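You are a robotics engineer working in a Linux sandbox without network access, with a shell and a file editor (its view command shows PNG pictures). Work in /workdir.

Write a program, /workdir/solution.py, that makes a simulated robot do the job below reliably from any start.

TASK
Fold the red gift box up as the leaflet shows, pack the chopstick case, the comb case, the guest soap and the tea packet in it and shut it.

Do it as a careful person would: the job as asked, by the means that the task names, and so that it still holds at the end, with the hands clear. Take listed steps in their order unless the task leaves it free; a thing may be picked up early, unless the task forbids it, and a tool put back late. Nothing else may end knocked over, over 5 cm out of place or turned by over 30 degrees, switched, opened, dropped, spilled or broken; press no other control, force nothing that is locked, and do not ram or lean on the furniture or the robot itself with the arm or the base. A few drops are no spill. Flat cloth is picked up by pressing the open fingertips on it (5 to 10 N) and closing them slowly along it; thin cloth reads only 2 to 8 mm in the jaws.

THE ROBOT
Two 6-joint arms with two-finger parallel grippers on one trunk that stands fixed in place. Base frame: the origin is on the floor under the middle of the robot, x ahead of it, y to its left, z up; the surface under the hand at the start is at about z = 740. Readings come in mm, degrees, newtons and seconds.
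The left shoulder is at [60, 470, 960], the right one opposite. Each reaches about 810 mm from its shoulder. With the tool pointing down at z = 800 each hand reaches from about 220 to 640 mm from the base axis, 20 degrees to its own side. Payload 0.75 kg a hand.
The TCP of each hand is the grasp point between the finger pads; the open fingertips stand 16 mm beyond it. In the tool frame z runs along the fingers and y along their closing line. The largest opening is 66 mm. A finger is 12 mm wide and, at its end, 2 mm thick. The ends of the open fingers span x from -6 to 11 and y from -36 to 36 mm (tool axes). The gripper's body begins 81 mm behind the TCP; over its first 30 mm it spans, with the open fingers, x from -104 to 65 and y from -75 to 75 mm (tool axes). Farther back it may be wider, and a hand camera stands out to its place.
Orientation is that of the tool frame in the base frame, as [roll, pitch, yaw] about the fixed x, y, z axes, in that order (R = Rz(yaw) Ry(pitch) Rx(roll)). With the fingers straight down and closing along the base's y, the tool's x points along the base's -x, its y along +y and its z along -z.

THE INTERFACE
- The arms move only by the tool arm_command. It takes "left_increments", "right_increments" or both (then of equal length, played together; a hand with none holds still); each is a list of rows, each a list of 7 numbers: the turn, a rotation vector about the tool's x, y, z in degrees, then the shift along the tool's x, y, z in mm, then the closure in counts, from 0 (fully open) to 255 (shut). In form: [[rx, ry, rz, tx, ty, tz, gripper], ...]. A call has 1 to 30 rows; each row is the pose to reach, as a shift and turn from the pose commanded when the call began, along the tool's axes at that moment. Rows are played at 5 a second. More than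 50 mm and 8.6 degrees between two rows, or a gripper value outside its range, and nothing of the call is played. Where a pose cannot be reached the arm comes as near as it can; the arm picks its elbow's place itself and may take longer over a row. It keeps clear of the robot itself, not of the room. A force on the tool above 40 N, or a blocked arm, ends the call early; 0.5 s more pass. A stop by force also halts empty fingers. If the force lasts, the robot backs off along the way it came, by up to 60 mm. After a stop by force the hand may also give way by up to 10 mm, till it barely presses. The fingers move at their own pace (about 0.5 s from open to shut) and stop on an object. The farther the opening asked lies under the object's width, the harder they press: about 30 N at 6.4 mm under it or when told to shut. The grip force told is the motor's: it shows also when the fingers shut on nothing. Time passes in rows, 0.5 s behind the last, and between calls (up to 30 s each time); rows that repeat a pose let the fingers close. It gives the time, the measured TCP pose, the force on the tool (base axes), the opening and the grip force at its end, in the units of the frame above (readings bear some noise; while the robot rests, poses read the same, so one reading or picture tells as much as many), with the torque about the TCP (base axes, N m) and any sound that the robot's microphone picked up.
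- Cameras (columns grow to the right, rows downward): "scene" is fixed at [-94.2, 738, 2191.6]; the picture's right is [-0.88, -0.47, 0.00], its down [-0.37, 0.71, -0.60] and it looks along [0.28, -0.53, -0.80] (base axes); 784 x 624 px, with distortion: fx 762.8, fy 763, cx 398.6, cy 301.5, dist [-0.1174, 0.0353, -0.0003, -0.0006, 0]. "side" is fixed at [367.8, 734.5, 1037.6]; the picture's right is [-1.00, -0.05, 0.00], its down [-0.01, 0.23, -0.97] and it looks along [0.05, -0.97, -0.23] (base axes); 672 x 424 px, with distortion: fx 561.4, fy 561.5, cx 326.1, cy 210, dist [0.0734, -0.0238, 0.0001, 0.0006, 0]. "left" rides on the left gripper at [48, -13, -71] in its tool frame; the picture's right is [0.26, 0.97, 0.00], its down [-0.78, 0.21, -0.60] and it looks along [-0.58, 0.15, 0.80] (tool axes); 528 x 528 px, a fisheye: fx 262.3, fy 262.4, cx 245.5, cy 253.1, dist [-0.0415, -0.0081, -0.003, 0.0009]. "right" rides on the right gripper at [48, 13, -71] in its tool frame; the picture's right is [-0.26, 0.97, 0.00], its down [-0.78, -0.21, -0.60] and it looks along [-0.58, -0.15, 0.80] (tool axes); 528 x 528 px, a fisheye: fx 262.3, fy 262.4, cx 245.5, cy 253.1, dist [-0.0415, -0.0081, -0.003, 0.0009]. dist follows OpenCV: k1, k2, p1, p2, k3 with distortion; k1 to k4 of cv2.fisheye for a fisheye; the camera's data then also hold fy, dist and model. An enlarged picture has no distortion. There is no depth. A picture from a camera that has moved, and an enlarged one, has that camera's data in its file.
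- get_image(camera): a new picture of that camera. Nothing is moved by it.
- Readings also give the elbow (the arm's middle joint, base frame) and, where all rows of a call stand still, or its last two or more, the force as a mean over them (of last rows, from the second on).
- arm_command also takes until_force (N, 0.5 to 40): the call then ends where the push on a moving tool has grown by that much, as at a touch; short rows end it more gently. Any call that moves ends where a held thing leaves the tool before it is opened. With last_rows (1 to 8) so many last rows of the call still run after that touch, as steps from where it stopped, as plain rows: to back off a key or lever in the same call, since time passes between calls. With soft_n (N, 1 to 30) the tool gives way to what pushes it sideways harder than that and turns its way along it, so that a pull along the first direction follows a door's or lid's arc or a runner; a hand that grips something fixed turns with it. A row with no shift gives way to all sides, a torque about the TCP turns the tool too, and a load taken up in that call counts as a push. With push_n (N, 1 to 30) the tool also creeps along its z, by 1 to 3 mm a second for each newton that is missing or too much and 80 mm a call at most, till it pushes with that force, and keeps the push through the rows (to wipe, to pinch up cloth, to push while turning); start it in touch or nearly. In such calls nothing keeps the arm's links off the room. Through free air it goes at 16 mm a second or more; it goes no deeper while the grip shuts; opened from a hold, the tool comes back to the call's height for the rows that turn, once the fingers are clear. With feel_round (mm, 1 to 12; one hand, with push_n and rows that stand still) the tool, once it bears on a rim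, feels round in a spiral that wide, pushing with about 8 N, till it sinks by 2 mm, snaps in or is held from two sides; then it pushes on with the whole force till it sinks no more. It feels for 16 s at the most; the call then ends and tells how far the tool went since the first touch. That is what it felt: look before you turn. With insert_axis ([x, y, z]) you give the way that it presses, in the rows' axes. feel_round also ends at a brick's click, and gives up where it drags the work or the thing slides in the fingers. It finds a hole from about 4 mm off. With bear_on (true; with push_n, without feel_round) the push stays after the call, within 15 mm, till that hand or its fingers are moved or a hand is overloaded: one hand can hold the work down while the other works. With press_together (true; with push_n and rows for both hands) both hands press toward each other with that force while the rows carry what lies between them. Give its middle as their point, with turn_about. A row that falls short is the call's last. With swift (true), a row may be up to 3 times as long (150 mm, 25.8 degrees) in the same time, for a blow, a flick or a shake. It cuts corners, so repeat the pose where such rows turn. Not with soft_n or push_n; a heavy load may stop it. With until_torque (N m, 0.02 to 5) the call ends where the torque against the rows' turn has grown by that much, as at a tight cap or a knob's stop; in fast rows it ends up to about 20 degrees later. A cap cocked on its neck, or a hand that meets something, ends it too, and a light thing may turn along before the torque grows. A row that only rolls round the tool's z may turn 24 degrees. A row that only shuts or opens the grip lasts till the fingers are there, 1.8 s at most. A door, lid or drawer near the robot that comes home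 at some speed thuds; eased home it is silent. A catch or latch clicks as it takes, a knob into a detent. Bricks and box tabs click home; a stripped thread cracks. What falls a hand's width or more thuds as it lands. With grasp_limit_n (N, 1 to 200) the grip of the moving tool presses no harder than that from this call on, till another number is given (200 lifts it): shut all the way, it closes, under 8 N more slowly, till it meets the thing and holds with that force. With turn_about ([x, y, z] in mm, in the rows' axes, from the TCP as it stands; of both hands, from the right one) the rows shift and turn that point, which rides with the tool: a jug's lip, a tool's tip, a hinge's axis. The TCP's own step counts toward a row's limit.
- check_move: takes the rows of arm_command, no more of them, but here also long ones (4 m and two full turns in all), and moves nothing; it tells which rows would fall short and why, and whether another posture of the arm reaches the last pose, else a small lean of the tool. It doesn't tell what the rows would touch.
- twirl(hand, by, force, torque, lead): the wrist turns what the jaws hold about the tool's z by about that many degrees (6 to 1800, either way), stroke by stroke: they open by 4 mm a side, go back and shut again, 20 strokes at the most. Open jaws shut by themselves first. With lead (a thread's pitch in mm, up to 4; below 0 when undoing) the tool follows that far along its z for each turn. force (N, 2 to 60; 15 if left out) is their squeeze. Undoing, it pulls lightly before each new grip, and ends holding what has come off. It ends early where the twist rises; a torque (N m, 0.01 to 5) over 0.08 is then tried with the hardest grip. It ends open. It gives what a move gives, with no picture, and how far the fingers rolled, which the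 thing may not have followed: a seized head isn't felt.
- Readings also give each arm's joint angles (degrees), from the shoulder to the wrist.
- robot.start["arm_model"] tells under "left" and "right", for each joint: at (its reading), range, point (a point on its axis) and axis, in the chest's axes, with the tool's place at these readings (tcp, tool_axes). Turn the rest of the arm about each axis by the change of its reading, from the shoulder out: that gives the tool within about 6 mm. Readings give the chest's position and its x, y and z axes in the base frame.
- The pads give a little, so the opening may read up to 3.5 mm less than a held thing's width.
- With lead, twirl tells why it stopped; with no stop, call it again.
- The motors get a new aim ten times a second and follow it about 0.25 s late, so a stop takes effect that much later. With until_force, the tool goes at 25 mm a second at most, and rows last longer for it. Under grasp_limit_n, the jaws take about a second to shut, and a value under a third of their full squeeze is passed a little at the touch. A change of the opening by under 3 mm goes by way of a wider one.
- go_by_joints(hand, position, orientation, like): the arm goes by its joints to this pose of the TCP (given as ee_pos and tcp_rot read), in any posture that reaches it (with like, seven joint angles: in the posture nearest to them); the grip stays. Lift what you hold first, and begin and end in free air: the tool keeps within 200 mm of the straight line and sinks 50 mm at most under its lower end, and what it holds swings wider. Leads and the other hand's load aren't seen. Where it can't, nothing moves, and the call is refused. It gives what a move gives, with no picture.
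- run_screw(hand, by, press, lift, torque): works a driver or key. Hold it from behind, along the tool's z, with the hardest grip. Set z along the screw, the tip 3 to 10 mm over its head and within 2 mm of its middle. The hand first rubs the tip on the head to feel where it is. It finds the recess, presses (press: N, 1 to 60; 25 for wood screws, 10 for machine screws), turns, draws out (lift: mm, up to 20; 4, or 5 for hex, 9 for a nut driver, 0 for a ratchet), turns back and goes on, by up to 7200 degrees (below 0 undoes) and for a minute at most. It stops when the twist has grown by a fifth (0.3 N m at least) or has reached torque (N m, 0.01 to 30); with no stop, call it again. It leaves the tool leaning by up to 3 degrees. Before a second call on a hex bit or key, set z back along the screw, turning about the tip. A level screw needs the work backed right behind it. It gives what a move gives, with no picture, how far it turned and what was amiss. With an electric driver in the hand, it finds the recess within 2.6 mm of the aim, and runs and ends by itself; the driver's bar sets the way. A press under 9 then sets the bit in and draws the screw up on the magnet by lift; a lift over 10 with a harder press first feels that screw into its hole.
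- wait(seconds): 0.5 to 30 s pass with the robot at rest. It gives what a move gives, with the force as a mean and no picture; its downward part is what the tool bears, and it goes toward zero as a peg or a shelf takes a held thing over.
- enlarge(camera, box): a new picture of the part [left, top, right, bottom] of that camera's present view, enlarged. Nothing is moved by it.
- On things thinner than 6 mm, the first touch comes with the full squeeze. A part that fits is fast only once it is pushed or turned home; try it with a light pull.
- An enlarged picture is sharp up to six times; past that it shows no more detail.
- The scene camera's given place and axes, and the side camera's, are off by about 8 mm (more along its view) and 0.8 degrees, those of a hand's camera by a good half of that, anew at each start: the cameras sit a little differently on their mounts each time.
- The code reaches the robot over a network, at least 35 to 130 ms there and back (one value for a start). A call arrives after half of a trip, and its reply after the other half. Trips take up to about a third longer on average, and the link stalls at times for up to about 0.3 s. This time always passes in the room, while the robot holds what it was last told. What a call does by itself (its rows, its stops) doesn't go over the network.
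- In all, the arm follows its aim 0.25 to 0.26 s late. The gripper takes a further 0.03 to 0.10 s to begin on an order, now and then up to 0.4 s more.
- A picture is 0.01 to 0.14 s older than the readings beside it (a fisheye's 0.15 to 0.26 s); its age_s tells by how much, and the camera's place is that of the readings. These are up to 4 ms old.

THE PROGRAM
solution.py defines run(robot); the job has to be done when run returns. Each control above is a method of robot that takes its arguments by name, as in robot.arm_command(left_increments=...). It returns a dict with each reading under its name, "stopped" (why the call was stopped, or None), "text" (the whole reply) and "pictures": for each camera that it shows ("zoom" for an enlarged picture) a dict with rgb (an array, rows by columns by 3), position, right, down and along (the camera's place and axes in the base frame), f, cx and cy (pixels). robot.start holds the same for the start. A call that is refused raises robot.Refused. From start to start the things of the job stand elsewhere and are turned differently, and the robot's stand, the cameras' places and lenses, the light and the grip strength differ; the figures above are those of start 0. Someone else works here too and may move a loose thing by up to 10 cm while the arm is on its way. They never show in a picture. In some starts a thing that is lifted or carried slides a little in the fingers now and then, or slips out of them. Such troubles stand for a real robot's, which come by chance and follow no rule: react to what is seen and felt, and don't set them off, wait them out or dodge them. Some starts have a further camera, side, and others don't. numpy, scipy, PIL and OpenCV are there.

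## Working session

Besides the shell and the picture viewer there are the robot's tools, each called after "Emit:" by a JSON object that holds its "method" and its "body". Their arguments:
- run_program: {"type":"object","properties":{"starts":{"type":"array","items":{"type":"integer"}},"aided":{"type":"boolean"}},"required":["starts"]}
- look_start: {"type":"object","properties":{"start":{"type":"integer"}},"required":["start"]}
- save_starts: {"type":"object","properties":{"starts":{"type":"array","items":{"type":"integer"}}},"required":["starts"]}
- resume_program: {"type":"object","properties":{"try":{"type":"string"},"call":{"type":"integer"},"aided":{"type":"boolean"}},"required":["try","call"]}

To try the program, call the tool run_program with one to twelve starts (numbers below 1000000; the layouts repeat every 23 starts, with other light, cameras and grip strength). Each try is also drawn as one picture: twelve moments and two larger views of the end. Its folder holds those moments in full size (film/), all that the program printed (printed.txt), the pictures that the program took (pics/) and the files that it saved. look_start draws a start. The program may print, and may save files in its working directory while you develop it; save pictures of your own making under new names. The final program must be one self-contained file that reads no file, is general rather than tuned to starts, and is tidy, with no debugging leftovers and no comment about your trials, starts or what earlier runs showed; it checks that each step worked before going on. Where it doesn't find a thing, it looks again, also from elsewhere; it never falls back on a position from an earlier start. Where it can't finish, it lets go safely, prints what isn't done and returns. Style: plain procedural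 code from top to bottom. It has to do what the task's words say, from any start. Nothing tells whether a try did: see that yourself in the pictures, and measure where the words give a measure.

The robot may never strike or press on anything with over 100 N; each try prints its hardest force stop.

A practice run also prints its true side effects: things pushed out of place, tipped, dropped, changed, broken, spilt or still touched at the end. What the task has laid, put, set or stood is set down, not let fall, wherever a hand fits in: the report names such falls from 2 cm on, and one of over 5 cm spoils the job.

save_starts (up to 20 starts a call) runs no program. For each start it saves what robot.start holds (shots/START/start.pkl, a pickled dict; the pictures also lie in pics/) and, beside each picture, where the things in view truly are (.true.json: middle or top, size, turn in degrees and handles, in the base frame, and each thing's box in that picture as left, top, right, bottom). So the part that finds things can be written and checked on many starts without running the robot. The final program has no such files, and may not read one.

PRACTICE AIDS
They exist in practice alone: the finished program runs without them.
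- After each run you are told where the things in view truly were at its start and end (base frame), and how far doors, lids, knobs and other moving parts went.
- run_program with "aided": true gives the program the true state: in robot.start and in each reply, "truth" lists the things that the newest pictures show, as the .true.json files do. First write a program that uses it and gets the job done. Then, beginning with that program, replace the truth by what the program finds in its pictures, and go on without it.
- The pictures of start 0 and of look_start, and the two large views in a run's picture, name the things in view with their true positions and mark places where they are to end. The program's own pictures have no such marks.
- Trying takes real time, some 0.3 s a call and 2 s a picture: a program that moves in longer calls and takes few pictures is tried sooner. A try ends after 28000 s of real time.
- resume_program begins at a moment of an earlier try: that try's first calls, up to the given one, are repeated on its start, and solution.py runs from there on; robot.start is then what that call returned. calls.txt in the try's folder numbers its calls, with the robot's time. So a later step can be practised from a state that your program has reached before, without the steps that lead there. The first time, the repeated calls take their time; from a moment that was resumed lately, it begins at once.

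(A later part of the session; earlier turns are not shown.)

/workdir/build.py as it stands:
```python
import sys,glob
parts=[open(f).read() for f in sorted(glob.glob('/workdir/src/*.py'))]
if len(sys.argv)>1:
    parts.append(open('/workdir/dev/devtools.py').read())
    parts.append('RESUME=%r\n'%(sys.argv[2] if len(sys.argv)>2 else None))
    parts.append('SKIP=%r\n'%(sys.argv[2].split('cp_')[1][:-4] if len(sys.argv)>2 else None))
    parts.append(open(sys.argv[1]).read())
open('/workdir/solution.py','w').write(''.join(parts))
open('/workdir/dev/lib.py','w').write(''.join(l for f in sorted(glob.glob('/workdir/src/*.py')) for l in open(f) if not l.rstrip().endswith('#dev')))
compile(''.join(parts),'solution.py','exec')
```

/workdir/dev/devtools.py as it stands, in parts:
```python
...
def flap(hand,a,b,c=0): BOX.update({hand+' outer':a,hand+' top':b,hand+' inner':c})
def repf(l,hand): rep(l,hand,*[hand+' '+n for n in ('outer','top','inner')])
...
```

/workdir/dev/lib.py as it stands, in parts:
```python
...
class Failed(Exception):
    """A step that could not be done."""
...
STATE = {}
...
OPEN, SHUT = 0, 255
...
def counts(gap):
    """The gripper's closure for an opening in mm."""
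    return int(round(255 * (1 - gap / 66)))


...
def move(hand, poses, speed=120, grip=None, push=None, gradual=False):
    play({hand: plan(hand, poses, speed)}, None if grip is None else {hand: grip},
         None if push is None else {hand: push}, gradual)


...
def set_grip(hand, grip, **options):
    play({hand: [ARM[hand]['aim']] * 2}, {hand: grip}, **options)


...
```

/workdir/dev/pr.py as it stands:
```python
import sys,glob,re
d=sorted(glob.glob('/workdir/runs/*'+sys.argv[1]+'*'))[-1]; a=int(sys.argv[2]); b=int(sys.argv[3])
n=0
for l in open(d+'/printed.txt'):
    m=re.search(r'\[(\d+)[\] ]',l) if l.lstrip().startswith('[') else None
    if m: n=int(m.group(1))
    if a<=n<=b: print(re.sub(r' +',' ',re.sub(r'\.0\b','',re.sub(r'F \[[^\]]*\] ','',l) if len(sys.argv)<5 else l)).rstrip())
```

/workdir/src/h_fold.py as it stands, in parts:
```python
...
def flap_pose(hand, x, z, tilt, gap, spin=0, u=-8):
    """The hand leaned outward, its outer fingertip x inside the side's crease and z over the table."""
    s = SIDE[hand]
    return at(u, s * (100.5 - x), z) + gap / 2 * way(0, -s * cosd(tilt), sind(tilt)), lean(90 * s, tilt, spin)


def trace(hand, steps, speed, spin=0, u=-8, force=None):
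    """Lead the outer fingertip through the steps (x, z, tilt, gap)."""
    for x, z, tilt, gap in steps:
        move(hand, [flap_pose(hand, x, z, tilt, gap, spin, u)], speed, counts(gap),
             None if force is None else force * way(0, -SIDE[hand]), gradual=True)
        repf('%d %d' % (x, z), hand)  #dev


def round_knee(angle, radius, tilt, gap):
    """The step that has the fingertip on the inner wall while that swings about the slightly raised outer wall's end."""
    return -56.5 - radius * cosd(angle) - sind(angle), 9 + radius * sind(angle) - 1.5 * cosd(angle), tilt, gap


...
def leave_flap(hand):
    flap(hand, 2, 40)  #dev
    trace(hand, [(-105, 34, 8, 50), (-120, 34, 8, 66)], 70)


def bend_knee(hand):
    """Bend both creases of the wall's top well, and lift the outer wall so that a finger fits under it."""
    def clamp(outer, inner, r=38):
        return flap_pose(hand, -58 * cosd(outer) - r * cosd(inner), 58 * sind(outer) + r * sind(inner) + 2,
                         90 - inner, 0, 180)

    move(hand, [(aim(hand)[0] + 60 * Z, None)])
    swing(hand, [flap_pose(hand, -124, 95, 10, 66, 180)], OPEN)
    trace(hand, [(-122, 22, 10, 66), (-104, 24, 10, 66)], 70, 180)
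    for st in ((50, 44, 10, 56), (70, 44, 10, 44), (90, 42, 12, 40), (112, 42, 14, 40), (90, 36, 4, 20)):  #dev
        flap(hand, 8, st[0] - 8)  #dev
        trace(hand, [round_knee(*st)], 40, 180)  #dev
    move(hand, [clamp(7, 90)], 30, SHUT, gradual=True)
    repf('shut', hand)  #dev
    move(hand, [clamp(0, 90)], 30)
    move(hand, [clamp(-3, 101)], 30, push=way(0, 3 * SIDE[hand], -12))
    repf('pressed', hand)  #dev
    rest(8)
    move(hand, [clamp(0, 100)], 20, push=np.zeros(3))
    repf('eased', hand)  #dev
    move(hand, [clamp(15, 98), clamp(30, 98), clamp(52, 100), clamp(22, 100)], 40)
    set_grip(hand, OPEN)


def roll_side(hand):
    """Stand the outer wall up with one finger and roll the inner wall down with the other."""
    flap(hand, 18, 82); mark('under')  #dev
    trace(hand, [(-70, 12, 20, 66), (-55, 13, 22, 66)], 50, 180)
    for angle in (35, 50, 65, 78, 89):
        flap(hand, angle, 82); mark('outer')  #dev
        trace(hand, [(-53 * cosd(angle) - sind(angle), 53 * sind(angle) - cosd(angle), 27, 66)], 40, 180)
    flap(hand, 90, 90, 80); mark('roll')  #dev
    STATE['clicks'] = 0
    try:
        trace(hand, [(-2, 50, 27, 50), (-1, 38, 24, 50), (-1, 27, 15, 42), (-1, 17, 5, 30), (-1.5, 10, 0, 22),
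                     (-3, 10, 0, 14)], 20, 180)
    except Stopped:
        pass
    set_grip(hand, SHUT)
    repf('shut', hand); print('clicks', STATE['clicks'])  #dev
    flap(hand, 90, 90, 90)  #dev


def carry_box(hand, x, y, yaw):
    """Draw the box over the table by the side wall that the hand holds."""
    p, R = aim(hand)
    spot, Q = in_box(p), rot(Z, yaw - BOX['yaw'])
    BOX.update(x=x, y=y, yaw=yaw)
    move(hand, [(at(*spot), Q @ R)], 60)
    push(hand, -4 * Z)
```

```bash
cd /workdir; python3 dev/pr.py 048_start9 178 215; python3 dev/pr.py 047_start9 175 222
```

```text
 [181] -125 -2 [ -3. 193.5 1.2] Louter=0.1 Ltop=-0.7 Linner=0.7 [377, -96, 741] 0 0 gap 66
 [182] -115 -1 [ -6.6 185. 1.4] Louter=0.1 Ltop=-0.7 Linner=0.6 [377, -96, 741] 0 0 gap 66
 [183] -115 6 [ -6.8 185.3 6.3] Louter=1.8 Ltop=0.6 Linner=0.6 [377, -96, 741] 0 0 gap 66
 [184] -126 6 [ -9. 191.7 7.9] Louter=0.6 Ltop=0.8 Linner=0.6 [377, -96, 741] 0 0 gap 66
 [186] -125 0 [ -1.1 196. 16.8] Louter=0.6 Ltop=0.8 Linner=0.6 [377, -95, 741] 0 0 gap 66
 [187] -113 0 [ -7.1 187.9 15.9] Louter=1.1 Ltop=0.8 Linner=0.6 [377, -95, 741] 0 0 gap 66
 [188] -113 8 [ -6.7 186.1 20.2] Louter=3.8 Ltop=2.2 Linner=1.9 [377, -95, 741] 0 0 gap 66
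 [189] -112 18 [ -7.2 182.4 27.9] Louter=6.9 Ltop=5.3 Linner=4.9 [377, -95, 741] 0 0 gap 66
 [190] -109 30 [ -6.9 178.9 35.5] Louter=10.9 Ltop=7.4 Linner=6.9 [377, -95, 741] 0 0 gap 66
 [191] -102 36 [ -6.4 175.1 38.9] Louter=9 Ltop=12.2 Linner=11.7 [377, -96, 741] 0 0 gap 66
 [192] -89 46 [ -4.9 171.2 45.5] Louter=5.5 Ltop=24.4 Linner=21.8 [377, -96, 741] 0 0 gap 50.7
 [193] -73 52 [ -5.4 160.2 53.9] Louter=13.5 Ltop=31.1 Linner=23.5 [377, -96, 741] 0 0 gap 36
 [194] -105 34 [ -6. 179.9 36.3] Louter=7.5 Ltop=17.7 Linner=12.7 [377, -96, 741] 0 0 gap 50.4
 [195] -120 34 [ -5.7 186.1 37. ] Louter=0 Ltop=11.3 Linner=8 [377, -96, 741] 0 0 gap 66.1
 [198] -122 22 [ -7.3 189.9 28.2] Louter=0 Ltop=11.3 Linner=8 [377, -95, 741] 0 0 gap 66.1
 [199] -104 24 [-10.4 173.9 28.2] Louter=0 Ltop=11.3 Linner=8 [377, -95, 741] 0 0 gap 66.1
 [200] -85 41 [ -8.8 161.4 44.1] Louter=0 Ltop=11.3 Linner=8 [377, -95, 741] 0 0 gap 56.1
 [201] -72 49 [ -8.5 153.6 52.7] Louter=0 Ltop=11.3 Linner=8 [377, -95, 741] 0 0 gap 44.2
 [202] -57 51 [ -8.4 138.4 54.6] Louter=0 Ltop=11.3 Linner=8 [377, -95, 741] 0 0 gap 40
 [203] -41 48 [ -9.2 122.7 52. ] Louter=0 Ltop=11.3 Linner=8 [377, -95, 741] 0 0 gap 40
 [204] -57 45 [ -8.4 149.6 45.6] Louter=0 Ltop=11.3 Linner=8 [377, -95, 741] 0 0 gap 20.3
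 [205] shut [ -7.9 160. 46.6] Louter=0 Ltop=11.3 Linner=8 [377, -95, 741] 0 0 gap 0.1
 [207] pressed [-11.5 159. 25.3] Louter=0 Ltop=11.3 Linner=8 [377, -95, 741] 0 0 gap 0.1
 [209] eased [ -9.7 151.5 37.1] Louter=0 Ltop=11.3 Linner=8 [377, -95, 741] 0 0 gap 0.1
 [212] free [ -7.9 148.1 60.4] Louter=0 Ltop=11.3 Linner=8 [377, -95, 741] 0 0 gap 66.1
CHECKPOINT leftroll 212
 [213] -70 12 [ -7.4 139.7 23. ] Louter=0 Ltop=11.3 Linner=8 [377, -95, 741] 0 0 gap 66.1
 [214] -55 13 [ -8.2 127. 24.6] Louter=0 Ltop=11.3 Linner=7.9 [377, -95, 741] 0 0 gap 66.1
 [215] -43 29 [ -8.3 114. 44.2] Louter=0 Ltop=11.3 Linner=7.9 [377, -95, 741] 0 0 gap 66.1
[178 371s] ears | ([377, -96, 741], 0, 0) back=86 front=85 Lbackear=89? Lfrontear=89 Rinner=11 Rtop=32
CHECKPOINT leftflap 178
 [181] -121 -2 [ -2. 186.8 2.9] Louter=0.1 Ltop=-0.7 Linner=0.7 [377, -96, 741] 0 0 gap 66.1
 [182] -115 -1 [ -4.7 184.9 1.4] Louter=0.1 Ltop=-0.7 Linner=0.7 [377, -96, 741] 0 0 gap 66.1
 [183] -115 6 [ -4.6 185. 7. ] Louter=1.8 Ltop=0.8 Linner=0.7 [377, -96, 741] 0 0 gap 66.1
 [184] -122 6 [ -8.3 189. 7.8] Louter=0.6 Ltop=1 Linner=0.9 [377, -96, 741] 0 0 gap 66.1
 [186] -122 0 [ 0. 192.4 18. ] Louter=0.6 Ltop=1 Linner=0.8 [377, -96, 741] 0 0 gap 66.1
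 [187] -113 0 [ -5.6 187.6 16.7] Louter=1.5 Ltop=1 Linner=0.9 [377, -95, 741] 0 0 gap 66.1
 [188] -112 6 [ -7.1 186.7 18.2] Louter=2.9 Ltop=1.4 Linner=1.2 [377, -95, 741] 0 0 gap 66.1
 [189] -109 13 [ -6.6 183.7 23.8] Louter=3.5 Ltop=5.8 Linner=5.5 [377, -95, 741] 0 0 gap 66.1
 [190] -102 24 [ -5.6 177.9 28. ] Louter=2 Ltop=13.6 Linner=13.4 [377, -96, 741] 0 0 gap 66.1
 [191] -89 36 [ -4.8 170.2 38.8] Louter=10.5 Ltop=18.5 Linner=19.4 [377, -96, 741] 0 0 gap 49.8
 [192] -74 43 [ -5. 159.4 45.8] Louter=7.3 Ltop=35.1 Linner=24.8 [377, -96, 741] 0 0 gap 40
 [193] -58 46 [ -5.6 143.1 49. ] Louter=11.9 Ltop=49.6 Linner=23.3 [377, -96, 741] 0 0 gap 40.1
 [194] -43 41 [ -3.9 124.2 49.4] Louter=8.6 Ltop=86 Linner=22.3 [377, -96, 741] 0 0 gap 40.2
 [195] -31 33 [ -4.7 117.8 39. ] Louter=5 Ltop=111.7 Linner=21.3 [377, -96, 741] 0 0 gap 32.5
 [196] -25 20 [ -4.5 115.2 28.3] Louter=-0 Ltop=131 Linner=19.2 [377, -96, 741] 0 0 gap 19.8
 [197] -23 11 [ -6. 117.5 18.6] Louter=-0 Ltop=143.4 Linner=17.8 [377, -96, 741] 0 0 gap 10
 [199] -31 33 [ -9.8 121.3 37.5] Louter=2.2 Ltop=118.7 Linner=10.6 [377, -95, 741] 0 0 gap 32.4
 [200] -50 45 [ -8.7 135.4 47.7] Louter=0.8 Ltop=88.5 Linner=9.6 [377, -95, 741] 0 0 gap 40.4
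 [201] -75 46 [ -7. 152.8 52. ] Louter=0.8 Ltop=87.6 Linner=9.6 [377, -95, 741] 0 0 gap 50.6
 [203] free [ -6.5 154.4 100.2] Louter=0.8? Ltop=87.6 Linner=9.6 [377, -95, 741] 0 0 gap 50.6
CHECKPOINT leftroll 203
 [209] -70 12 [ -5.9 139.2 21.3] Louter=16.9 Ltop=76.4 Linner=6.9 [376, -95, 741] 0 0 gap 65.9
 [210] -55 13 [ -8.5 126.2 24.5] Louter=16.9 Ltop=76.4 Linner=6.9 [376, -95, 741] 0 0 gap 66.1
 [211] -43 29 [ -7.5 117.4 37.9] Louter=31.3 Ltop=76.4 Linner=6.9 [376, -95, 741] 0 0 gap 65.9
 [212] -34 39 [ -7.6 109.6 48.9] Louter=44.9 Ltop=76.4 Linner=6.9 [376, -95, 741] 0 0 gap 65.9
 [213] -22 46 [-7.8 97.6 58.5] Louter=60.2 Ltop=76.4 Linner=6.9 [376, -95, 741] 0 0 gap 65.9
 [214] -11 50 [-6.8 85.9 62.7] Louter=73.8 Ltop=76.4 Linner=6.9 [376, -95, 741] 0 0 gap 65.9
 [215] -2 51 [-7. 77.7 64.3] Louter=83.1 Ltop=76.4 Linner=6.9 [376, -95, 741] 0 0 gap 65.9
 [216] -2 50 [-6.7 80.7 60. ] Louter=87.8 Ltop=76.4 Linner=6.9 [376, -95, 741] 0 0 gap 50.4
 [217] -1 38 [-6.5 81.2 48.6] Louter=85.6 Ltop=86.2 Linner=8.6 [376, -95, 741] 0 0 gap 50.8
 [218] -1 28 [-6.7 81.5 35.6] Louter=90.4 Ltop=91.6 Linner=25.6 [376, -95, 741] 0 0 gap 41.6
 [219] -1 22 [-6.7 88.2 26.4] Louter=90.2 Ltop=97.2 Linner=50.9 [377, -95, 741] 0 0 gap 25.5
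 [220] -6 19 [-7.6 93.6 23.7] Louter=89.7 Ltop=101.7 Linner=60.9 [377, -95, 741] 0 0 gap 17.8
 [221] shut [-7.6 93.9 23.9] Louter=89.2 Ltop=97.2 Linner=67.5 [377, -95, 741] 0 0 gap 14.6
clicks 0
[222 436s] left | ([377, -95, 741], 0, 0) back=86? front=86 Lbackear=89 Lfrontear=89 Linner=68 Louter=89 Ltop=97 Rinner=11? Rtop=32
CHECKPOINT carry 222
```

View /workdir/runs/048_start9/film.png

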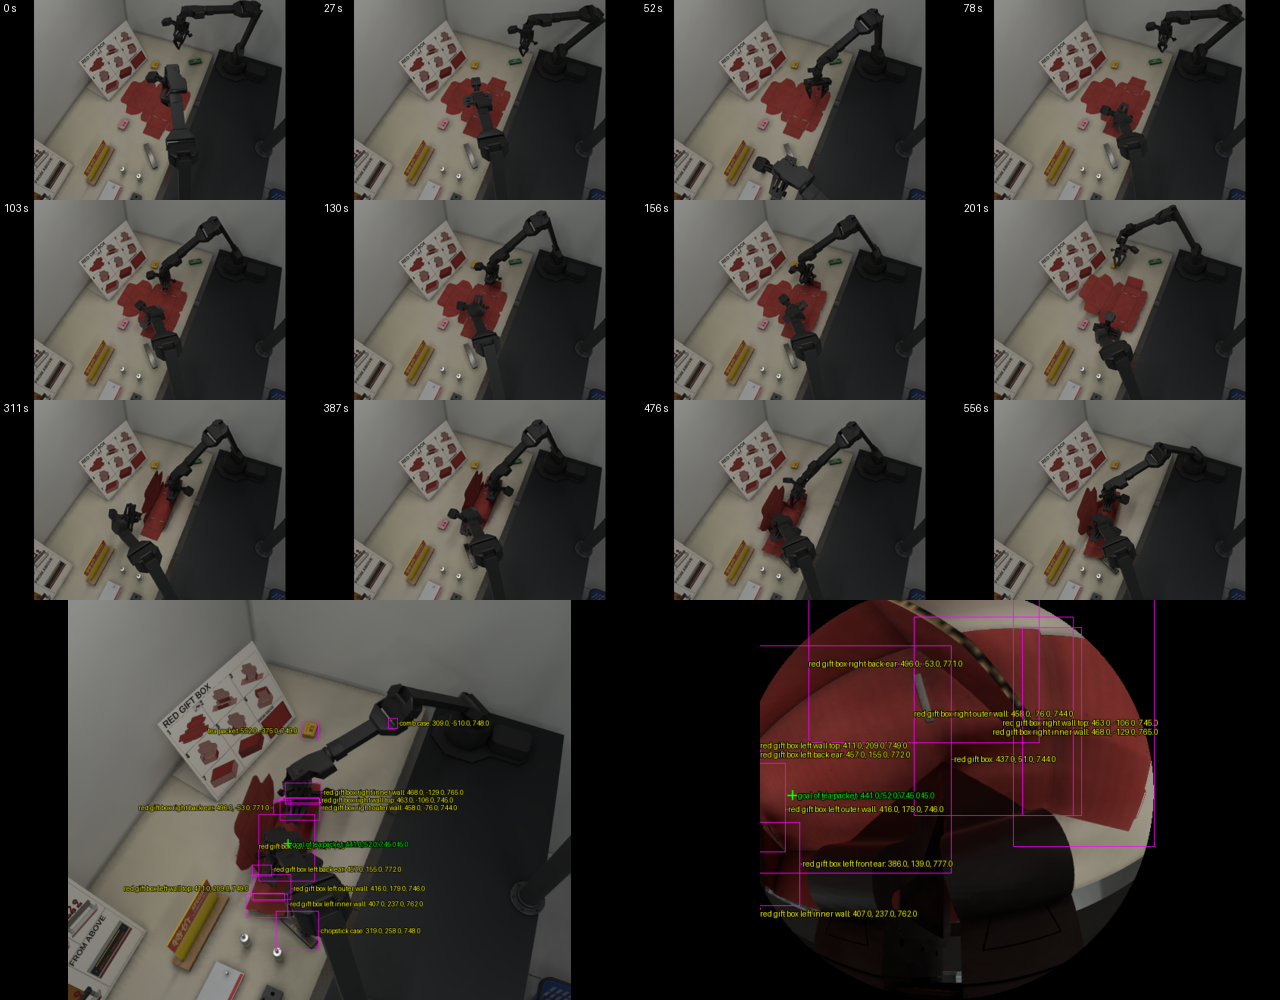

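```bash
cd /workdir; python3 - <<'E'
import re
s=open('src/h_fold.py').read()
s=s.replace("""    flap(hand, 2, 40)  #dev
    trace(hand, [(-105, 34, 8, 50), (-120, 34, 8, 66)], 70)
""","""    flap(hand, 2, 40)  #dev
    trace(hand, [round_knee(95, 44, 8, 36), round_knee(60, 44, 8, 50), (-120, 34, 8, 66)], 60)
""")
s=s.replace("""    trace(hand, [(-122, 22, 10, 66), (-104, 24, 10, 66)], 70, 180)
""","""    trace(hand, [(-124, 10, 10, 66), (-112, 13, 10, 66), (-102, 26, 10, 66)], 60, 180)
""")
old=s[s.index("    STATE['clicks'] = 0\n"):s.index("def carry_box")]
new='''    STATE['clicks'] = 0
    trace(hand, [(-2, 50, 27, 50), (-1, 38, 24, 50), (-1, 27, 15, 42), (-1, 17, 5, 30), (-1, 10, 0, 24)], 20, 180)
    for _ in range(3):
        for step, grip, force in (((-1, 17, 0, 6), counts(6), 0), ((-1, 19, 0, 6), SHUT, 0), ((-1, 12, 0, 6), SHUT, 15)):
            try:
                move(hand, [flap_pose(hand, *step, 180)], 8, grip, -force * Z, True)
            except Stopped:
                pass
            repf('%s clicks %d' % (step, STATE['clicks']), hand)  #dev
            if STATE['clicks'] >= 2:
                set_grip(hand, SHUT)
                flap(hand, 90, 90, 90)  #dev
                return
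        move(hand, [flap_pose(hand, -1, 10, 0, 16, 180)], 20, counts(16), np.zeros(3))
    if 'DRY' not in globals():  #dev
        raise Failed('the %s side wall did not click home' % hand)


'''
s=s.replace(old,new)
open('src/h_fold.py','w').write(s)
E
python3 build.py dev/y1.py && python3 dry.py 9 | tail -30; python3 build.py dev/y1.py /workdir/runs/047_start9/cp_leftflap.pkl
```

```text
erect Ldummy/board:20 Lrail/board:9
left front ear 
left front ear 15 
left front ear 40 
left front ear 80 
left front ear 110 
left front ear 135 
left front ear 150 
erect2 Lfish/plate:18
leftflap 
knee 
under 
outer   !! right SPIN 164
roll Lrail/Rrail:8
carry Lrail/Rrail:12
right back ear 
right back ear 15 
right back ear 40 
right back ear 80 
right back ear 110 
right back ear 135 
right back ear 150 Rstrut/rightwing:2
right front ear 
right front ear 15 
right front ear 40   !! right PITCH 26
right front ear 80 
right front ear 110 
right front ear 135 
right front ear 150 
rightflap 
```

Emit:
{"method": "resume_program", "body": {"try": "047_start9", "call": 178, "aided": true}}

```text
start 9: the program crashed; ended at 436 s after 44 calls; force stops 0; side effects: gift box is still touched; gift box left inner is still touched; picture: runs/049_start9/film.png
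truly, at the start (base frame, mm): red gift box middle [362.0, -110.0, 741.0], turned -92.0 degrees; chopstick case middle [322.0, 215.0, 748.0], turned -45.0 degrees; red gift box inside top [366.0, -110.0, 742.0], turned -92.0 degrees; comb case middle [309.0, -510.0, 748.0], turned -144.0 degrees; guest soap middle [538.0, 106.0, 749.0], turned 88.0 degrees; tea packet middle [552.0, -375.0, 749.0], turned 98.0 degrees; red gift box right inner wall middle [357.0, -300.0, 741.0], turned to 0.0 degrees (shut 90.0, open 0.0); red gift box right wall top middle [358.0, -270.0, 741.0], turned to 0.0 degrees (shut 90.0, open 0.0); red gift box left front ear middle [283.0, 15.0, 741.0], turned to -0.0 degrees (shut 90.0, open 0.0); red gift box right outer wall middle [359.0, -239.0, 741.0], turned to 0.0 degrees (shut 90.0, open 0.0); red gift box left outer wall middle [366.0, 20.0, 741.0], turned to 0.0 degrees (shut 90.0, open 0.0); red gift box left wall top middle [367.0, 51.0, 741.0], turned to 0.0 degrees (shut 90.0, open 0.0); red gift box right back ear middle [442.0, -235.0, 741.0], turned to 0.0 degrees (shut 90.0, open 0.0); red gift box left inner wall middle [367.0, 81.0, 741.0], turned to 0.0 degrees (shut 90.0, open 0.0); red gift box right front ear middle [276.0, -230.0, 741.0], turned to -0.0 degrees (shut 90.0, open 0.0); red gift box front wall middle [278.0, -107.0, 741.0], turned to 0.0 degrees (shut 90.0, open 0.0)
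truly, at the end (base frame, mm): red gift box middle [377.0, -95.0, 741.0], turned -90.0 degrees; chopstick case middle [322.0, 215.0, 748.0], turned -45.0 degrees; red gift box inside top [381.0, -95.0, 742.0], turned -90.0 degrees; comb case middle [309.0, -510.0, 748.0], turned -144.0 degrees; guest soap middle [538.0, 106.0, 749.0], turned 88.0 degrees; tea packet middle [552.0, -375.0, 749.0], turned 98.0 degrees; red gift box left inner wall middle [377.0, -19.0, 820.0], turned to 10.2 degrees (shut 90.0, open 0.0); red gift box left wall top middle [376.0, 4.0, 800.0], turned to 38.5 degrees (shut 90.0, open 0.0); red gift box right front ear middle [318.0, -219.0, 768.0], turned to -0.8 degrees (shut 90.0, open 0.0); red gift box left outer wall middle [376.0, 5.0, 770.0], turned to 90.2 degrees (shut 90.0, open 0.0); red gift box left front ear middle [342.0, 3.0, 771.0], turned to 90.7 degrees (shut 90.0, open 0.0); red gift box right outer wall middle [377.0, -225.0, 741.0], turned to 0.0 degrees (shut 90.0, open 0.0); red gift box front wall middle [317.0, -96.0, 769.0], turned to 83.0 degrees (shut 90.0, open 0.0); red gift box left back ear middle [410.0, 2.0, 770.0], turned to 91.6 degrees (shut 90.0, open 0.0); red gift box left lid wing middle [441.0, 19.0, 854.0], turned to 0.9 degrees (shut 90.0, open 0.0); red gift box right wall top middle [377.0, -255.0, 742.0], turned to 31.9 degrees (shut 90.0, open 0.0)
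truly, parts that move: red gift box right inner wall turns from 90 (shut) to 0 (open) degrees: 0 at the start, 0 to 11 on the way, 11 at the end; red gift box right wall top turns from 90 (shut) to 0 (open) degrees: 0 at the start, 0 to 31.9 on the way, 31.9 at the end; red gift box left front ear turns from 90 (shut) to 0 (open) degrees: -0 at the start, -0 to 98.2 on the way, 90.7 at the end; red gift box right outer wall turns from 90 (shut) to 0 (open) degrees: 0 at the start, 0 to 0 on the way, 0 at the end; red gift box left outer wall turns from 90 (shut) to 0 (open) degrees: 0 at the start, -0.3 to 90.2 on the way, 90.2 at the end; red gift box left wall top turns from 90 (shut) to 0 (open) degrees: 0 at the start, -0.7 to 79.8 on the way, 38.5 at the end; red gift box right back ear turns from 90 (shut) to 0 (open) degrees: 0 at the start, -1 to 0 on the way, -1 at the end; red gift box left inner wall turns from 90 (shut) to 0 (open) degrees: 0 at the start, 0 to 26.8 on the way, 10.2 at the end
70 12 [ -6.8 137.4  23. ] F [ 7.9 -9.3 -5.1] Louter=14.7 Ltop=39.7 Linner=12.9 [377.0, -95.0, 741.0] 0.0 0 gap 65.9
  [216] -55 13 [ -7.8 125.3  24.2] F [-5.3  8.8  3.7] Louter=15.6 Ltop=41.1 Linner=12.9 [377.0, -95.0, 741.0] 0.0 0 gap 66.0
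  [217] -43 29 [ -6.4 115.1  41.5] F [ 9.  -8.9 -5.8] Louter=35.3 Ltop=40.1 Linner=12.7 [377.0, -95.0, 741.0] 0.0 0 gap 66.0
  [218] -34 39 [ -8.1 110.3  50.1] F [ 0.1  0.5 -7.7] Louter=44.3 Ltop=39.7 Linner=12.6 [377.0, -95.0, 741.0] 0.0 0 gap 66.0
  [219] -23 47 [-8.7 97.1 61.5] F [-6.3  9.4  0.9] Louter=61.7 Ltop=39.6 Linner=12.6 [377.0, -95.0, 741.0] 0.0 0 gap 66.0
  [220] -11 51 [-7.7 85.5 65.7] F [-7.2 10.4  1.2] Louter=74.9 Ltop=39.5 Linner=12.6 [377.0, -95.0, 741.0] 0.0 0 gap 66.0
  [221] -1 52 [-7.3 76.3 67.5] F [-6.   9.8  1.9] Louter=85.4 Ltop=39.5 Linner=12.6 [377.0, -95.0, 741.0] 0.0 0 gap 66.0
STOPPED 222 stopped in row 3 (left hand): the held thing left the tool; the commanded pose is now the measured one
Traceback (most recent call last):
  File "solution.py", line 993, in run
    look(); roll_side('left'); snap('left')
            ~~~~~~~~~^^^^^^^^
  File "solution.py", line 862, in roll_side
    trace(hand, [(-2, 50, 27, 50), (-1, 38, 24, 50), (-1, 27, 15, 42), (-1, 17, 5, 30), (-1, 10, 0, 24)], 20, 180)
    ~~~~~^^^^^^^^^^^^^^^^^^^^^^^^^^^^^^^^^^^^^^^^^^^^^^^^^^^^^^^^^^^^^^^^^^^^^^^^^^^^^^^^^^^^^^^^^^^^^^^^^^^^^^^^^
  File "solution.py", line 652, in trace
    move(hand, [flap_pose(hand, x, z, tilt, gap, spin, u)], speed, counts(gap),
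    ~~~~^^^^^^^^^^^^^^^^^^^^^^^^^^^^^^^^^^^^^^^^^^^^^^^^^^^^^^^^^^^^^^^^^^^^^^^
  File "solution.py", line 263, in move
    play({hand: plan(hand, poses, speed)}, None if grip is None else {hand: grip},
    ~~~~^^^^^^^^^^^^^^^^^^^^^^^^^^^^^^^^^^^^^^^^^^^^^^^^^^^^^^^^^^^^^^^^^^^^^^^^^^
  File "solution.py", line 259, in play
    raise Stopped(STATE['reply']['stopped'])
<run_path>.Stopped: stopped in row 3 (left hand): the held thing left the tool; the commanded pose is now the measured one
```

```bash
cd /workdir; python3 dev/pr.py 049_start9 190 225; cat dev/pr.py; cat dev/x9.py
```

```text
 [190] -109 30 [ -7.1 179.1 35.5] Louter=10.7 Ltop=7.2 Linner=6.7 [377, -96, 741] 0 0 gap 66
 [191] -102 36 [ -6.7 175.4 39.3] Louter=7.8 Ltop=12.8 Linner=12.5 [377, -96, 741] 0 0 gap 66
 [192] -89 46 [ -4.7 170.3 47.5] Louter=7.2 Ltop=23.4 Linner=21.6 [377, -96, 741] 0 0 gap 50.9
 [193] -73 52 [ -5.4 160.1 54. ] Louter=12.8 Ltop=31.3 Linner=23.9 [377, -96, 741] 0 0 gap 35.9
 [194] -53 52 [ -4.9 140.8 53.9] Louter=12.7 Ltop=54.4 Linner=24.2 [377, -96, 741] 0 0 gap 35.9
 [195] -79 46 [ -6.5 153.8 47.2] Louter=10.3 Ltop=39.9 Linner=16 [377, -96, 741] 0 0 gap 50.2
 [196] -120 34 [ -7.3 187.8 37.4] Louter=0.6 Ltop=23.9 Linner=9.3 [377, -96, 741] 0 0 gap 66
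 [199] -124 10 [ -6.4 190.3 16.5] Louter=0.6 Ltop=23.9 Linner=9.3 [377, -96, 741] 0 0 gap 66
 [200] -112 13 [ -8.3 182. 17.4] Louter=0.6 Ltop=23.9 Linner=9.3 [377, -96, 741] 0 0 gap 66
 [201] -102 26 [ -7.2 172. 29.4] Louter=0.5 Ltop=26.4 Linner=10 [377, -96, 741] 0 0 gap 66
 [202] -85 41 [ -6.8 161.4 43.4] Louter=4.8 Ltop=37.5 Linner=14.5 [377, -96, 741] 0 0 gap 55.9
 [203] -72 49 [ -7. 154.4 51.1] Louter=9.4 Ltop=43.1 Linner=16.7 [377, -95, 741] 0 0 gap 44.1
 [204] -57 51 [ -6.4 139.3 54. ] Louter=9.5 Ltop=60.6 Linner=21.9 [377, -95, 741] 0 0 gap 40.3
 [205] -41 48 [ -6.4 126.3 52.5] Louter=9.2 Ltop=79.8 Linner=21.9 [377, -95, 741] 0 0 gap 40.3
 [206] -57 45 [ -6.5 150.6 46.2] Louter=3.3 Ltop=70.4 Linner=16.8 [377, -95, 741] 0 0 gap 19.6
 [207] shut [ -6.4 159.5 47.8] Louter=5.3 Ltop=68.9 Linner=15.5 [377, -96, 741] 0 0 gap 0.7
 [209] pressed [ -6.4 152. 41. ] Louter=-0.3 Ltop=75.3 Linner=26.2 [377, -96, 741] 0 0 gap 0.7
 [211] eased [ -6.4 153.1 41.7] Louter=-0 Ltop=74.9 Linner=24.9 [377, -95, 741] 0 0 gap 0.7
 [214] free [ -6.3 148.1 60.2] Louter=18.2 Ltop=39.7 Linner=12.7 [377, -95, 741] 0 0 gap 65.9
CHECKPOINT leftroll 214
 [215] -70 12 [ -6.8 137.4 23. ] Louter=14.7 Ltop=39.7 Linner=12.9 [377, -95, 741] 0 0 gap 65.9
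 [216] -55 13 [ -7.8 125.3 24.2] Louter=15.6 Ltop=41.1 Linner=12.9 [377, -95, 741] 0 0 gap 66
 [217] -43 29 [ -6.4 115.1 41.5] Louter=35.3 Ltop=40.1 Linner=12.7 [377, -95, 741] 0 0 gap 66
 [218] -34 39 [ -8.1 110.3 50.1] Louter=44.3 Ltop=39.7 Linner=12.6 [377, -95, 741] 0 0 gap 66
 [219] -23 47 [-8.7 97.1 61.5] Louter=61.7 Ltop=39.6 Linner=12.6 [377, -95, 741] 0 0 gap 66
 [220] -11 51 [-7.7 85.5 65.7] Louter=74.9 Ltop=39.5 Linner=12.6 [377, -95, 741] 0 0 gap 66
 [221] -1 52 [-7.3 76.3 67.5] Louter=85.4 Ltop=39.5 Linner=12.6 [377, -95, 741] 0 0 gap 66
STOPPED 222 stopped in row 3 (left hand): the held thing left the tool; the commanded pose is now the measured one
Traceback (most recent call last):
 File "solution.py", line 993, in run
 look(); roll_side('left'); snap('left')
 ~~~~~~~~~^^^^^^^^
 File "solution.py", line 862, in roll_side
 trace(hand, [(-2, 50, 27, 50), (-1, 38, 24, 50), (-1, 27, 15, 42), (-1, 17, 5, 30), (-1, 10, 0, 24)], 20, 180)
 ~~~~~^^^^^^^^^^^^^^^^^^^^^^^^^^^^^^^^^^^^^^^^^^^^^^^^^^^^^^^^^^^^^^^^^^^^^^^^^^^^^^^^^^^^^^^^^^^^^^^^^^^^^^^^^
 File "solution.py", line 652, in trace
 move(hand, [flap_pose(hand, x, z, tilt, gap, spin, u)], speed, counts(gap),
 ~~~~^^^^^^^^^^^^^^^^^^^^^^^^^^^^^^^^^^^^^^^^^^^^^^^^^^^^^^^^^^^^^^^^^^^^^^^
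 File "solution.py", line 263, in move
 play({hand: plan(hand, poses, speed)}, None if grip is None else {hand: grip},
 ~~~~^^^^^^^^^^^^^^^^^^^^^^^^^^^^^^^^^^^^^^^^^^^^^^^^^^^^^^^^^^^^^^^^^^^^^^^^^^
 File "solution.py", line 259, in play
 raise Stopped(STATE['reply']['stopped'])
<run_path>.Stopped: stopped in row 3 (left hand): the held thing left the tool; the commanded pose is now the measured one
import sys,glob,re
d=sorted(glob.glob('/workdir/runs/*'+sys.argv[1]+'*'))[-1]; a=int(sys.argv[2]); b=int(sys.argv[3])
n=0
for l in open(d+'/printed.txt'):
    m=re.search(r'\[(\d+)[\] ]',l) if l.lstrip().startswith('[') else None
    if m: n=int(m.group(1))
    if a<=n<=b: print(re.sub(r' +',' ',re.sub(r'\.0\b','',re.sub(r'F \[[^\]]*\] ','',l) if len(sys.argv)<5 else l)).rstrip())
def run(robot):
    boot(robot); hand='left'
    if 'DRY' in globals():
        BOX.update({'x':382,'y':-95,'yaw':0,'right top':38,'right inner':39,'back':85,'front':82,'left back ear':90,'left front ear':88,'left top':68,'left inner':12}); swing('left',[(at(-40,200,150),lean(90,0,180))]); swing('right',[(at(-10,-72,2),lean(-135,8,160))],130)
    side_pass(hand)
def side_pass(hand,u=-8):
    s=SIDE[hand]; ahead=way(0,-s); N=[hand+' '+n for n in ('outer','top','inner')]; spin=180; which=1
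    def finger(x,z,tilt,gap,du=0):
        R=lean(90*s,tilt,spin)
        return at(u+du,s*(100.5-x),z)+which*gap/2*R[:,1]*np.sign(R[:,1]@ahead),R
    def go(label,x,z,tilt,gap,speed=40,du=0,push=None):
        move(hand,[finger(x,z,tilt,gap,du)],speed,counts(gap),push,True); rep(label,hand,*N)
    def state(a,b,c=0): BOX.update({N[0]:a,N[1]:b,N[2]:c})
    def clamp(outer,total,r=36): return finger(-58*cosd(outer)-r*cosd(total),58*sind(outer)+r*sind(total)+1,90-total,0)
    sync_box(); mark('grasp')
    move(hand,[clamp(2,82,85)],grip=counts(30)); move(hand,[clamp(2,82)],60); set_grip(hand,SHUT); rep('shut',hand,*N); mark('raise')
    for a,t in ((15,92),(30,98),(52,100),(22,98)): state(a,t-a); move(hand,[clamp(a,t)],40); rep('raise %d'%a,hand,*N)
    set_grip(hand,OPEN); rep('open',hand,*N); take('scene'); rep('open',hand,*N)
    checkpoint('J'); mark('under'); state(20,68,12)
    go('under',-70,12,22,66); go('under',-55,13,25,66); mark('outer')
    for a in (35,50,65,78,88):
        state(a,68,12); r=52; go('outer %d'%a,-r*cosd(a)-sind(a),r*sind(a)-cosd(a),27,66)
    snap('88',half=130,centre=at(0,s*100,40)); mark('roll')
    for d,z,T,gap in ((-10,50,27,50),(0,38,25,50),(30,28,15,42),(60,22,5,26),(75,19,2,16),(90,18,0,8)):
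        state(88,90,d); go('roll %d'%d,-1,z,T,gap,20); take('scene'); rep('   ',hand,*N,'front','back')
    set_grip(hand,SHUT); rep('shut',hand,*N); rest(2); snap('shut',half=130,centre=at(0,s*100,40))
    set_grip(hand,counts(30)); rep('open',hand,*N); move(hand,[(aim(hand)[0]+70*Z,None),(at(-100,250,150),None)]); snap('free',half=130,centre=at(0,s*100,40)); checkpoint('K')
```

```bash
cd /workdir; ls runs/047_start9 | head -40; python3 dev/pr.py 047_start9 203 208; python3 dev/pr.py 047_start9 244 280; python3 dev/pr.py 046 290 330; ls runs | tail -8
```

```text
calls.txt
cp_back.pkl
cp_cal.pkl
cp_carry.pkl
cp_crease.pkl
cp_ears.pkl
cp_front.pkl
cp_leftflap.pkl
cp_leftroll.pkl
cp_lift.pkl
cp_pack.pkl
cp_rightears.pkl
cp_rightflap.pkl
cp_rightroll.pkl
cp_slide.pkl
film
film.png
log.pkl
pics
printed.txt
snap_0128.jpg
snap_0148.jpg
snap_0178.jpg
snap_0222.jpg
snap_0244.jpg
snap_0279.jpg
solution.py
 [203] free [ -6.5 154.4 100.2] Louter=0.8? Ltop=87.6 Linner=9.6 [377, -95, 741] 0 0 gap 50.6
CHECKPOINT leftroll 203
[244 503s] ears | ([420, 37, 741], -1, 0) back=86? front=86? Lbackear=90 Lfrontear=90 Linner=106 Louter=90 Ltop=75 Rbackear=88? Rfrontear=89 Rinner=11 Rtop=32
CHECKPOINT rightflap 244
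 [246] -122 22 [ -6.8 -192. 29.7] Router=-0 Rtop=31.7 Rinner=10.9 [420, 37, 741] -1 0 gap 65.9
 [247] -105 22 [ -7.4 -173.1 28.8] Router=-0 Rtop=31.7 Rinner=10.8 [420, 37, 741] -1 0 gap 65.9
 [248] -86 32 [ -6. -162.1 38.1] Router=2 Rtop=41.7 Rinner=14.8 [420, 37, 741] -1 0 gap 50
 [249] -74 43 [ -6.3 -157.7 44.5] Router=4.4 Rtop=46.7 Rinner=17.6 [420, 37, 741] -1 0 gap 40
 [250] -58 46 [ -6.6 -142.5 48. ] Router=5.4 Rtop=59.8 Rinner=22 [420, 37, 741] -1 0 gap 40
 [251] -43 41 [ -6.9 -125.9 47.4] Router=4.7 Rtop=84.9 Rinner=24.5 [420, 37, 741] -1 0 gap 40.2
 [252] -31 33 [ -5.4 -116.2 43.8] Router=6.5 Rtop=105.4 Rinner=24.3 [420, 38, 741] 0 0 gap 32
 [253] -25 20 [ -5.5 -114. 31.8] Router=-0 Rtop=125.2 Rinner=22.6 [420, 38, 741] 0 0 gap 19.9
 [254] -23 11 [ -6.7 -115.4 20.3] Router=-0 Rtop=139.5 Rinner=21.5 [420, 38, 741] 0 0 gap 9.9
 [256] -31 33 [ -9.9 -118.6 38.2] Router=2.4 Rtop=118.1 Rinner=13.3 [420, 38, 741] 0 0 gap 32.3
 [257] -50 45 [ -9.8 -133. 49.8] Router=0.4 Rtop=88.1 Rinner=11.8 [420, 38, 741] 0 0 gap 39.7
 [258] -75 46 [ -8. -150.5 53.3] Router=0.4 Rtop=84.8 Rinner=11.7 [420, 38, 741] 0 0 gap 49.5
 [260] free [ -10. -153.1 100.6] Router=0.4? Rtop=84.8? Rinner=11.7 [420, 38, 741] 0 0 gap 49.5
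CHECKPOINT rightroll 260
 [266] -70 12 [ -8.9 -139. 21. ] Router=14 Rtop=75 Rinner=10.2 [421, 39, 741] 0 0 gap 65.3
 [267] -55 13 [ -7.3 -127.3 27.4] Router=14 Rtop=75 Rinner=10.2 [421, 39, 741] 0 0 gap 65.3
 [268] -43 29 [ -7.2 -119.3 39.8] Router=29 Rtop=75 Rinner=10.2 [422, 39, 741] 0 0 gap 65.6
 [269] -34 39 [ -6. -110.4 49.4] Router=43 Rtop=75 Rinner=10.2 [422, 39, 741] 0 0 gap 65.6
 [270] -22 46 [ -6.7 -99.5 58.2] Router=56.6 Rtop=75 Rinner=10.2 [422, 39, 742] 0 0 gap 65.6
 [271] -11 50 [ -6.8 -85.1 66.7] Router=73 Rtop=75 Rinner=10.2 [422, 39, 742] 0 1 gap 65.6
 [272] -2 51 [ -6.1 -76. 67.7] Router=83.8 Rtop=75 Rinner=10.2 [422, 39, 742] 0 0 gap 65.6
 [273] -2 50 [ -7.3 -79.6 61.1] Router=88.1 Rtop=75 Rinner=10.2 [422, 39, 741] 0 0 gap 50.3
 [274] -1 38 [ -5.3 -80.5 49.7] Router=85.4 Rtop=84.2 Rinner=11 [422, 40, 741] 0 0 gap 50.3
 [275] -1 28 [ -6.4 -82. 37.5] Router=87.4 Rtop=93.2 Rinner=22.3 [422, 40, 741] 0 0 gap 42.2
 [276] -1 22 [ -6.8 -87.4 29.7] Router=90.4 Rtop=103.8 Rinner=41.1 [423, 40, 741] 0 0 gap 25.5
 [277] -6 19 [ -9.3 -93.7 25.5] Router=90.4 Rtop=103.9 Rinner=57.5 [421, 38, 741] 0 0 gap 17.4
 [278] shut [ -8.5 -93.9 25.6] Router=89.7 Rtop=101.3 Rinner=61.7 [421, 38, 741] 0 0 gap 15.1
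clicks 0
[279 560s] right | ([421, 38, 741], 0, 0) back=86? front=86? Lbackear=90 Lfrontear=90 Linner=104 Louter=90 Ltop=76 Rbackear=90 Rfrontear=90 Rinner=62 Router=90 Rtop=101
CHECKPOINT pack 279
 [295] shut [ -8.3 162.2 39.1] Louter=1.5 Ltop=73.7 Linner=8.2 [382, -95, 741] -1 0 gap 0.7
 [296] raise 15 [ -8.2 154.6 52.2] Louter=14.3 Ltop=69.2 Linner=8.9 [382, -95, 741] -1 0 gap 0.6
 [297] raise 30 [ -8.3 145.6 66.5] Louter=29.2 Ltop=59.6 Linner=8.9 [382, -95, 741] -1 0 gap 0.6
 [298] raise 52 [ -8.2 129.7 83.7] Louter=50.6 Ltop=41.7 Linner=7.6 [382, -95, 742] -1 0 gap 0.6
 [299] raise 22 [ -8.2 149.7 55.4] Louter=17.9 Ltop=69 Linner=11.5 [382, -95, 741] -1 0 gap 0.6
 [300] open [ -9.5 149.4 55.3] Louter=17.8 Ltop=68 Linner=11.5 [382, -95, 741] -1 0 gap 65.9
 [301] open [ -9.5 149.4 55.3] Louter=17.8 Ltop=68 Linner=11.5 [382, -95, 741] -1 0 gap 65.9
CHECKPOINT J 301
 [302] under [ -8.5 140.4 21.3] Louter=17.8 Ltop=68 Linner=11.5 [382, -95, 741] -1 0 gap 65.9
 [303] under [ -8.6 127. 26.5] Louter=17.8 Ltop=68 Linner=11.5 [382, -95, 741] -1 0 gap 65.8
 [304] outer 35 [ -7.7 115.5 40.3] Louter=34 Ltop=67.7 Linner=11.5 [382, -95, 741] -1 0 gap 65.9
 [305] outer 50 [ -7.5 106.9 50.2] Louter=47.7 Ltop=67.7 Linner=11.5 [382, -95, 741] -1 0 gap 65.9
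 [306] outer 65 [-6.9 96.3 60. ] Louter=62.2 Ltop=67.6 Linner=11.5 [382, -95, 741] -1 0 gap 65.9
 [307] outer 78 [-6.9 84.9 64.7] Louter=75.5 Ltop=67.6 Linner=11.5 [382, -95, 741] -1 0 gap 65.9
 [308] outer 88 [-6.9 75.5 66.6] Louter=86.2 Ltop=67.6 Linner=11.5 [382, -95, 741] -1 0 gap 65.9
[309 499s] 88 | ([382, -95, 741], -1, 0) back=84? front=81 Lbackear=90 Lfrontear=89 Linner=12 Louter=86 Ltop=68 Rinner=38? Router=2 Rtop=37
 [310] roll -10 [-6.6 78.7 61.3] Louter=90.3 Ltop=65.9 Linner=11.5 [383, -95, 741] -1 0 gap 50.4
 [311] [-6.6 78.7 61.3] Louter=90.3 Ltop=65.9 Linner=11.5 front=81.3 back=83.8? [383, -95, 741] -1 0 gap 50.4
 [312] roll 0 [-5.2 78.9 49.6] Louter=89.7 Ltop=75 Linner=14.1 [383, -95, 741] -1 0 gap 50.4
 [313] [-5.2 78.9 49.6] Louter=89.7 Ltop=75.1 Linner=14.1 front=81.8 back=83.8? [383, -95, 741] -1 0 gap 50.4
 [314] roll 30 [-5. 80.3 36.1] Louter=91.1 Ltop=79.4 Linner=36.1 [383, -95, 741] -1 0 gap 42.3
 [315] [-5. 80.3 36.1] Louter=91.1 Ltop=79.5 Linner=36.1 front=82.5 back=83.8? [383, -95, 741] -1 0 gap 42.3
 [316] roll 60 [-4.9 88. 26.5] Louter=90.5 Ltop=85.6 Linner=62.8 [383, -96, 741] -1 0 gap 25.4
 [317] [-4.9 88. 26.5] Louter=90.4 Ltop=85.9 Linner=62.5 front=83.3 back=83.8? [383, -96, 741] -1 0 gap 25.4
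 [318] roll 75 [-6.1 92.7 21.9] Louter=89 Ltop=91.3 Linner=70.4 [383, -96, 741] -1 0 gap 19.4
 [319] [-6.1 92.7 21.9] Louter=89 Ltop=91.4 Linner=69.5 front=84.3 back=83.8? [383, -96, 741] -1 0 gap 19.4
STOPPED 320 stopped in row 2 (left hand): the held thing left the tool; the commanded pose is now the measured one
 TEXT 320 heard: click, click
Traceback (most recent call last):
 File "solution.py", line 693, in run
 side_pass(hand)
 ~~~~~~~~~^^^^^^
 File "solution.py", line 713, in side_pass
 state(88,90,d); go('roll %d'%d,-1,z,T,gap,20); take('scene'); rep(' ',hand,*N,'front','back')
 ~~^^^^^^^^^^^^^^^^^^^^^^^^^^^
 File "solution.py", line 700, in go
 move(hand,[finger(x,z,tilt,gap,du)],speed,counts(gap),push,True); rep(label,hand,*N)
 ~~~~^^^^^^^^^^^^^^^^^^^^^^^^^^^^^^^^^^^^^^^^^^^^^^^^^^^^^^^^^^^^
 File "solution.py", line 248, in move
 play({hand: plan(hand, poses, speed)}, None if grip is None else {hand: grip},
 ~~~~^^^^^^^^^^^^^^^^^^^^^^^^^^^^^^^^^^^^^^^^^^^^^^^^^^^^^^^^^^^^^^^^^^^^^^^^^^
 File "solution.py", line 244, in play
 raise Failed('the arm was stopped: %s' % (STATE['reply']['stopped'] or 'out of reach'))
<run_path>.Failed: the arm was stopped: stopped in row 2 (left hand): the held thing left the tool; the commanded pose is now the measured one
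043_start9
044_start9
045_start9
046_start9
047_start17
047_start9
048_start9
049_start9
```

```bash
cd /workdir; awk '/^def round_knee/,/^def take_handle/' runs/047_start9/solution.py; awk '/^def (bend_knee|fold_knee|roll_side|fold_flap)/,/^def carry_box/' runs/047_start9/solution.py
```

```text
def round_knee(angle, radius, tilt, gap):
    """The step that has the fingertip on the inner wall while that swings about the flat outer wall's end."""
    return -57.5 - radius * cosd(angle) - sind(angle), radius * sind(angle) - 1.5 * cosd(angle), tilt, gap


def lift_flap(hand):
    """Stroke the side flap's edge off the table, hook under it and stand the inner wall up."""
    swing(hand, [flap_pose(hand, -150, 70, 3, 66)], OPEN)
    for tilt, start, reach, force in ((3, -121.5, -115.3, 8), (28, -122.3, -113.3, 4)):
        level = 1.3 * (tilt > 3)
        move(hand, [flap_pose(hand, start, 8 + level, tilt, 66, 0, -2)])
        trace(hand, [(start, level - 2, tilt, 66)], 30, u=-2)
        trace(hand, [(reach, level - 1.5, tilt, 66)], 15, force=force)
        if tilt == 3:
            trace(hand, [(reach, 6, tilt, 66)], 15)
            trace(hand, [(start - 1, 6, tilt, 66)], 30, force=0)
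    for angle, tilt, gap, force in ((8, 26, 66, 3), (16, 20, 66, 2), (30, 10, 66, 0), (50, 8, 50, 0)):
        flap(hand, 2, angle)  #dev
        trace(hand, [round_knee(angle, 56.2 - angle / 7, tilt, gap)], 30, force=force)


def take_handle():
def fold_knee(hand):
    """Fold the standing inner wall down onto the outer one, so that it keeps a right angle to it."""
    steps = [round_knee(*step) for step in ((70, 47, 8, 40), (90, 46, 12, 40), (110, 44, 18, 40), (130, 42, 25, 32),
                                            (150, 38, 30, 20), (163, 36, 30, 10))]
    for step, a in zip(steps, (70, 90, 110, 130, 150, 163)):  #dev
        flap(hand, 2, a); trace(hand, [step], 50)  #dev
    rest(10)
    flap(hand, 2, 85)  #dev
    trace(hand, [round_knee(130, 42, 25, 32), round_knee(100, 46, 18, 40), round_knee(70, 50, 15, 50)], 70)
    move(hand, [(aim(hand)[0] + 50 * Z, None)])


def roll_side(hand):
    """Lift the outer wall, stand it up with one finger and roll the inner wall down with the other."""
    def clamp(outer, inner, r=36):
        return flap_pose(hand, -58 * cosd(outer) - r * cosd(inner), 58 * sind(outer) + r * sind(inner) + 1,
                         90 - inner, 0, 180)

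    mark('pinch')  #dev
    swing(hand, [clamp(2, 84, 85)], counts(40))
    move(hand, [clamp(2, 84)], 60)
    set_grip(hand, SHUT)
    move(hand, [clamp(15, 92), clamp(30, 98), clamp(52, 100), clamp(22, 100)], 40)
    set_grip(hand, OPEN)
    flap(hand, 18, 82); mark('under')  #dev
    trace(hand, [(-70, 12, 20, 66), (-55, 13, 22, 66)], 50, 180)
    for angle in (35, 50, 65, 78, 88):
        flap(hand, angle, 82); mark('outer')  #dev
        trace(hand, [(-52 * cosd(angle) - sind(angle), 52 * sind(angle) - cosd(angle), 25, 66)], 40, 180)
    flap(hand, 90, 90, 80); mark('roll')  #dev
    STATE['clicks'] = 0
    try:
        trace(hand, [(-2, 50, 25, 50), (-1, 38, 24, 50), (-1, 28, 15, 42), (-1, 22, 5, 26), (-6, 19, 0, 17)], 20, 180)
    except Stopped:
        pass
    set_grip(hand, SHUT)
    repf('shut', hand); print('clicks', STATE['clicks'])  #dev
    flap(hand, 90, 90, 90)  #dev


def carry_box(hand, x, y, yaw):
```

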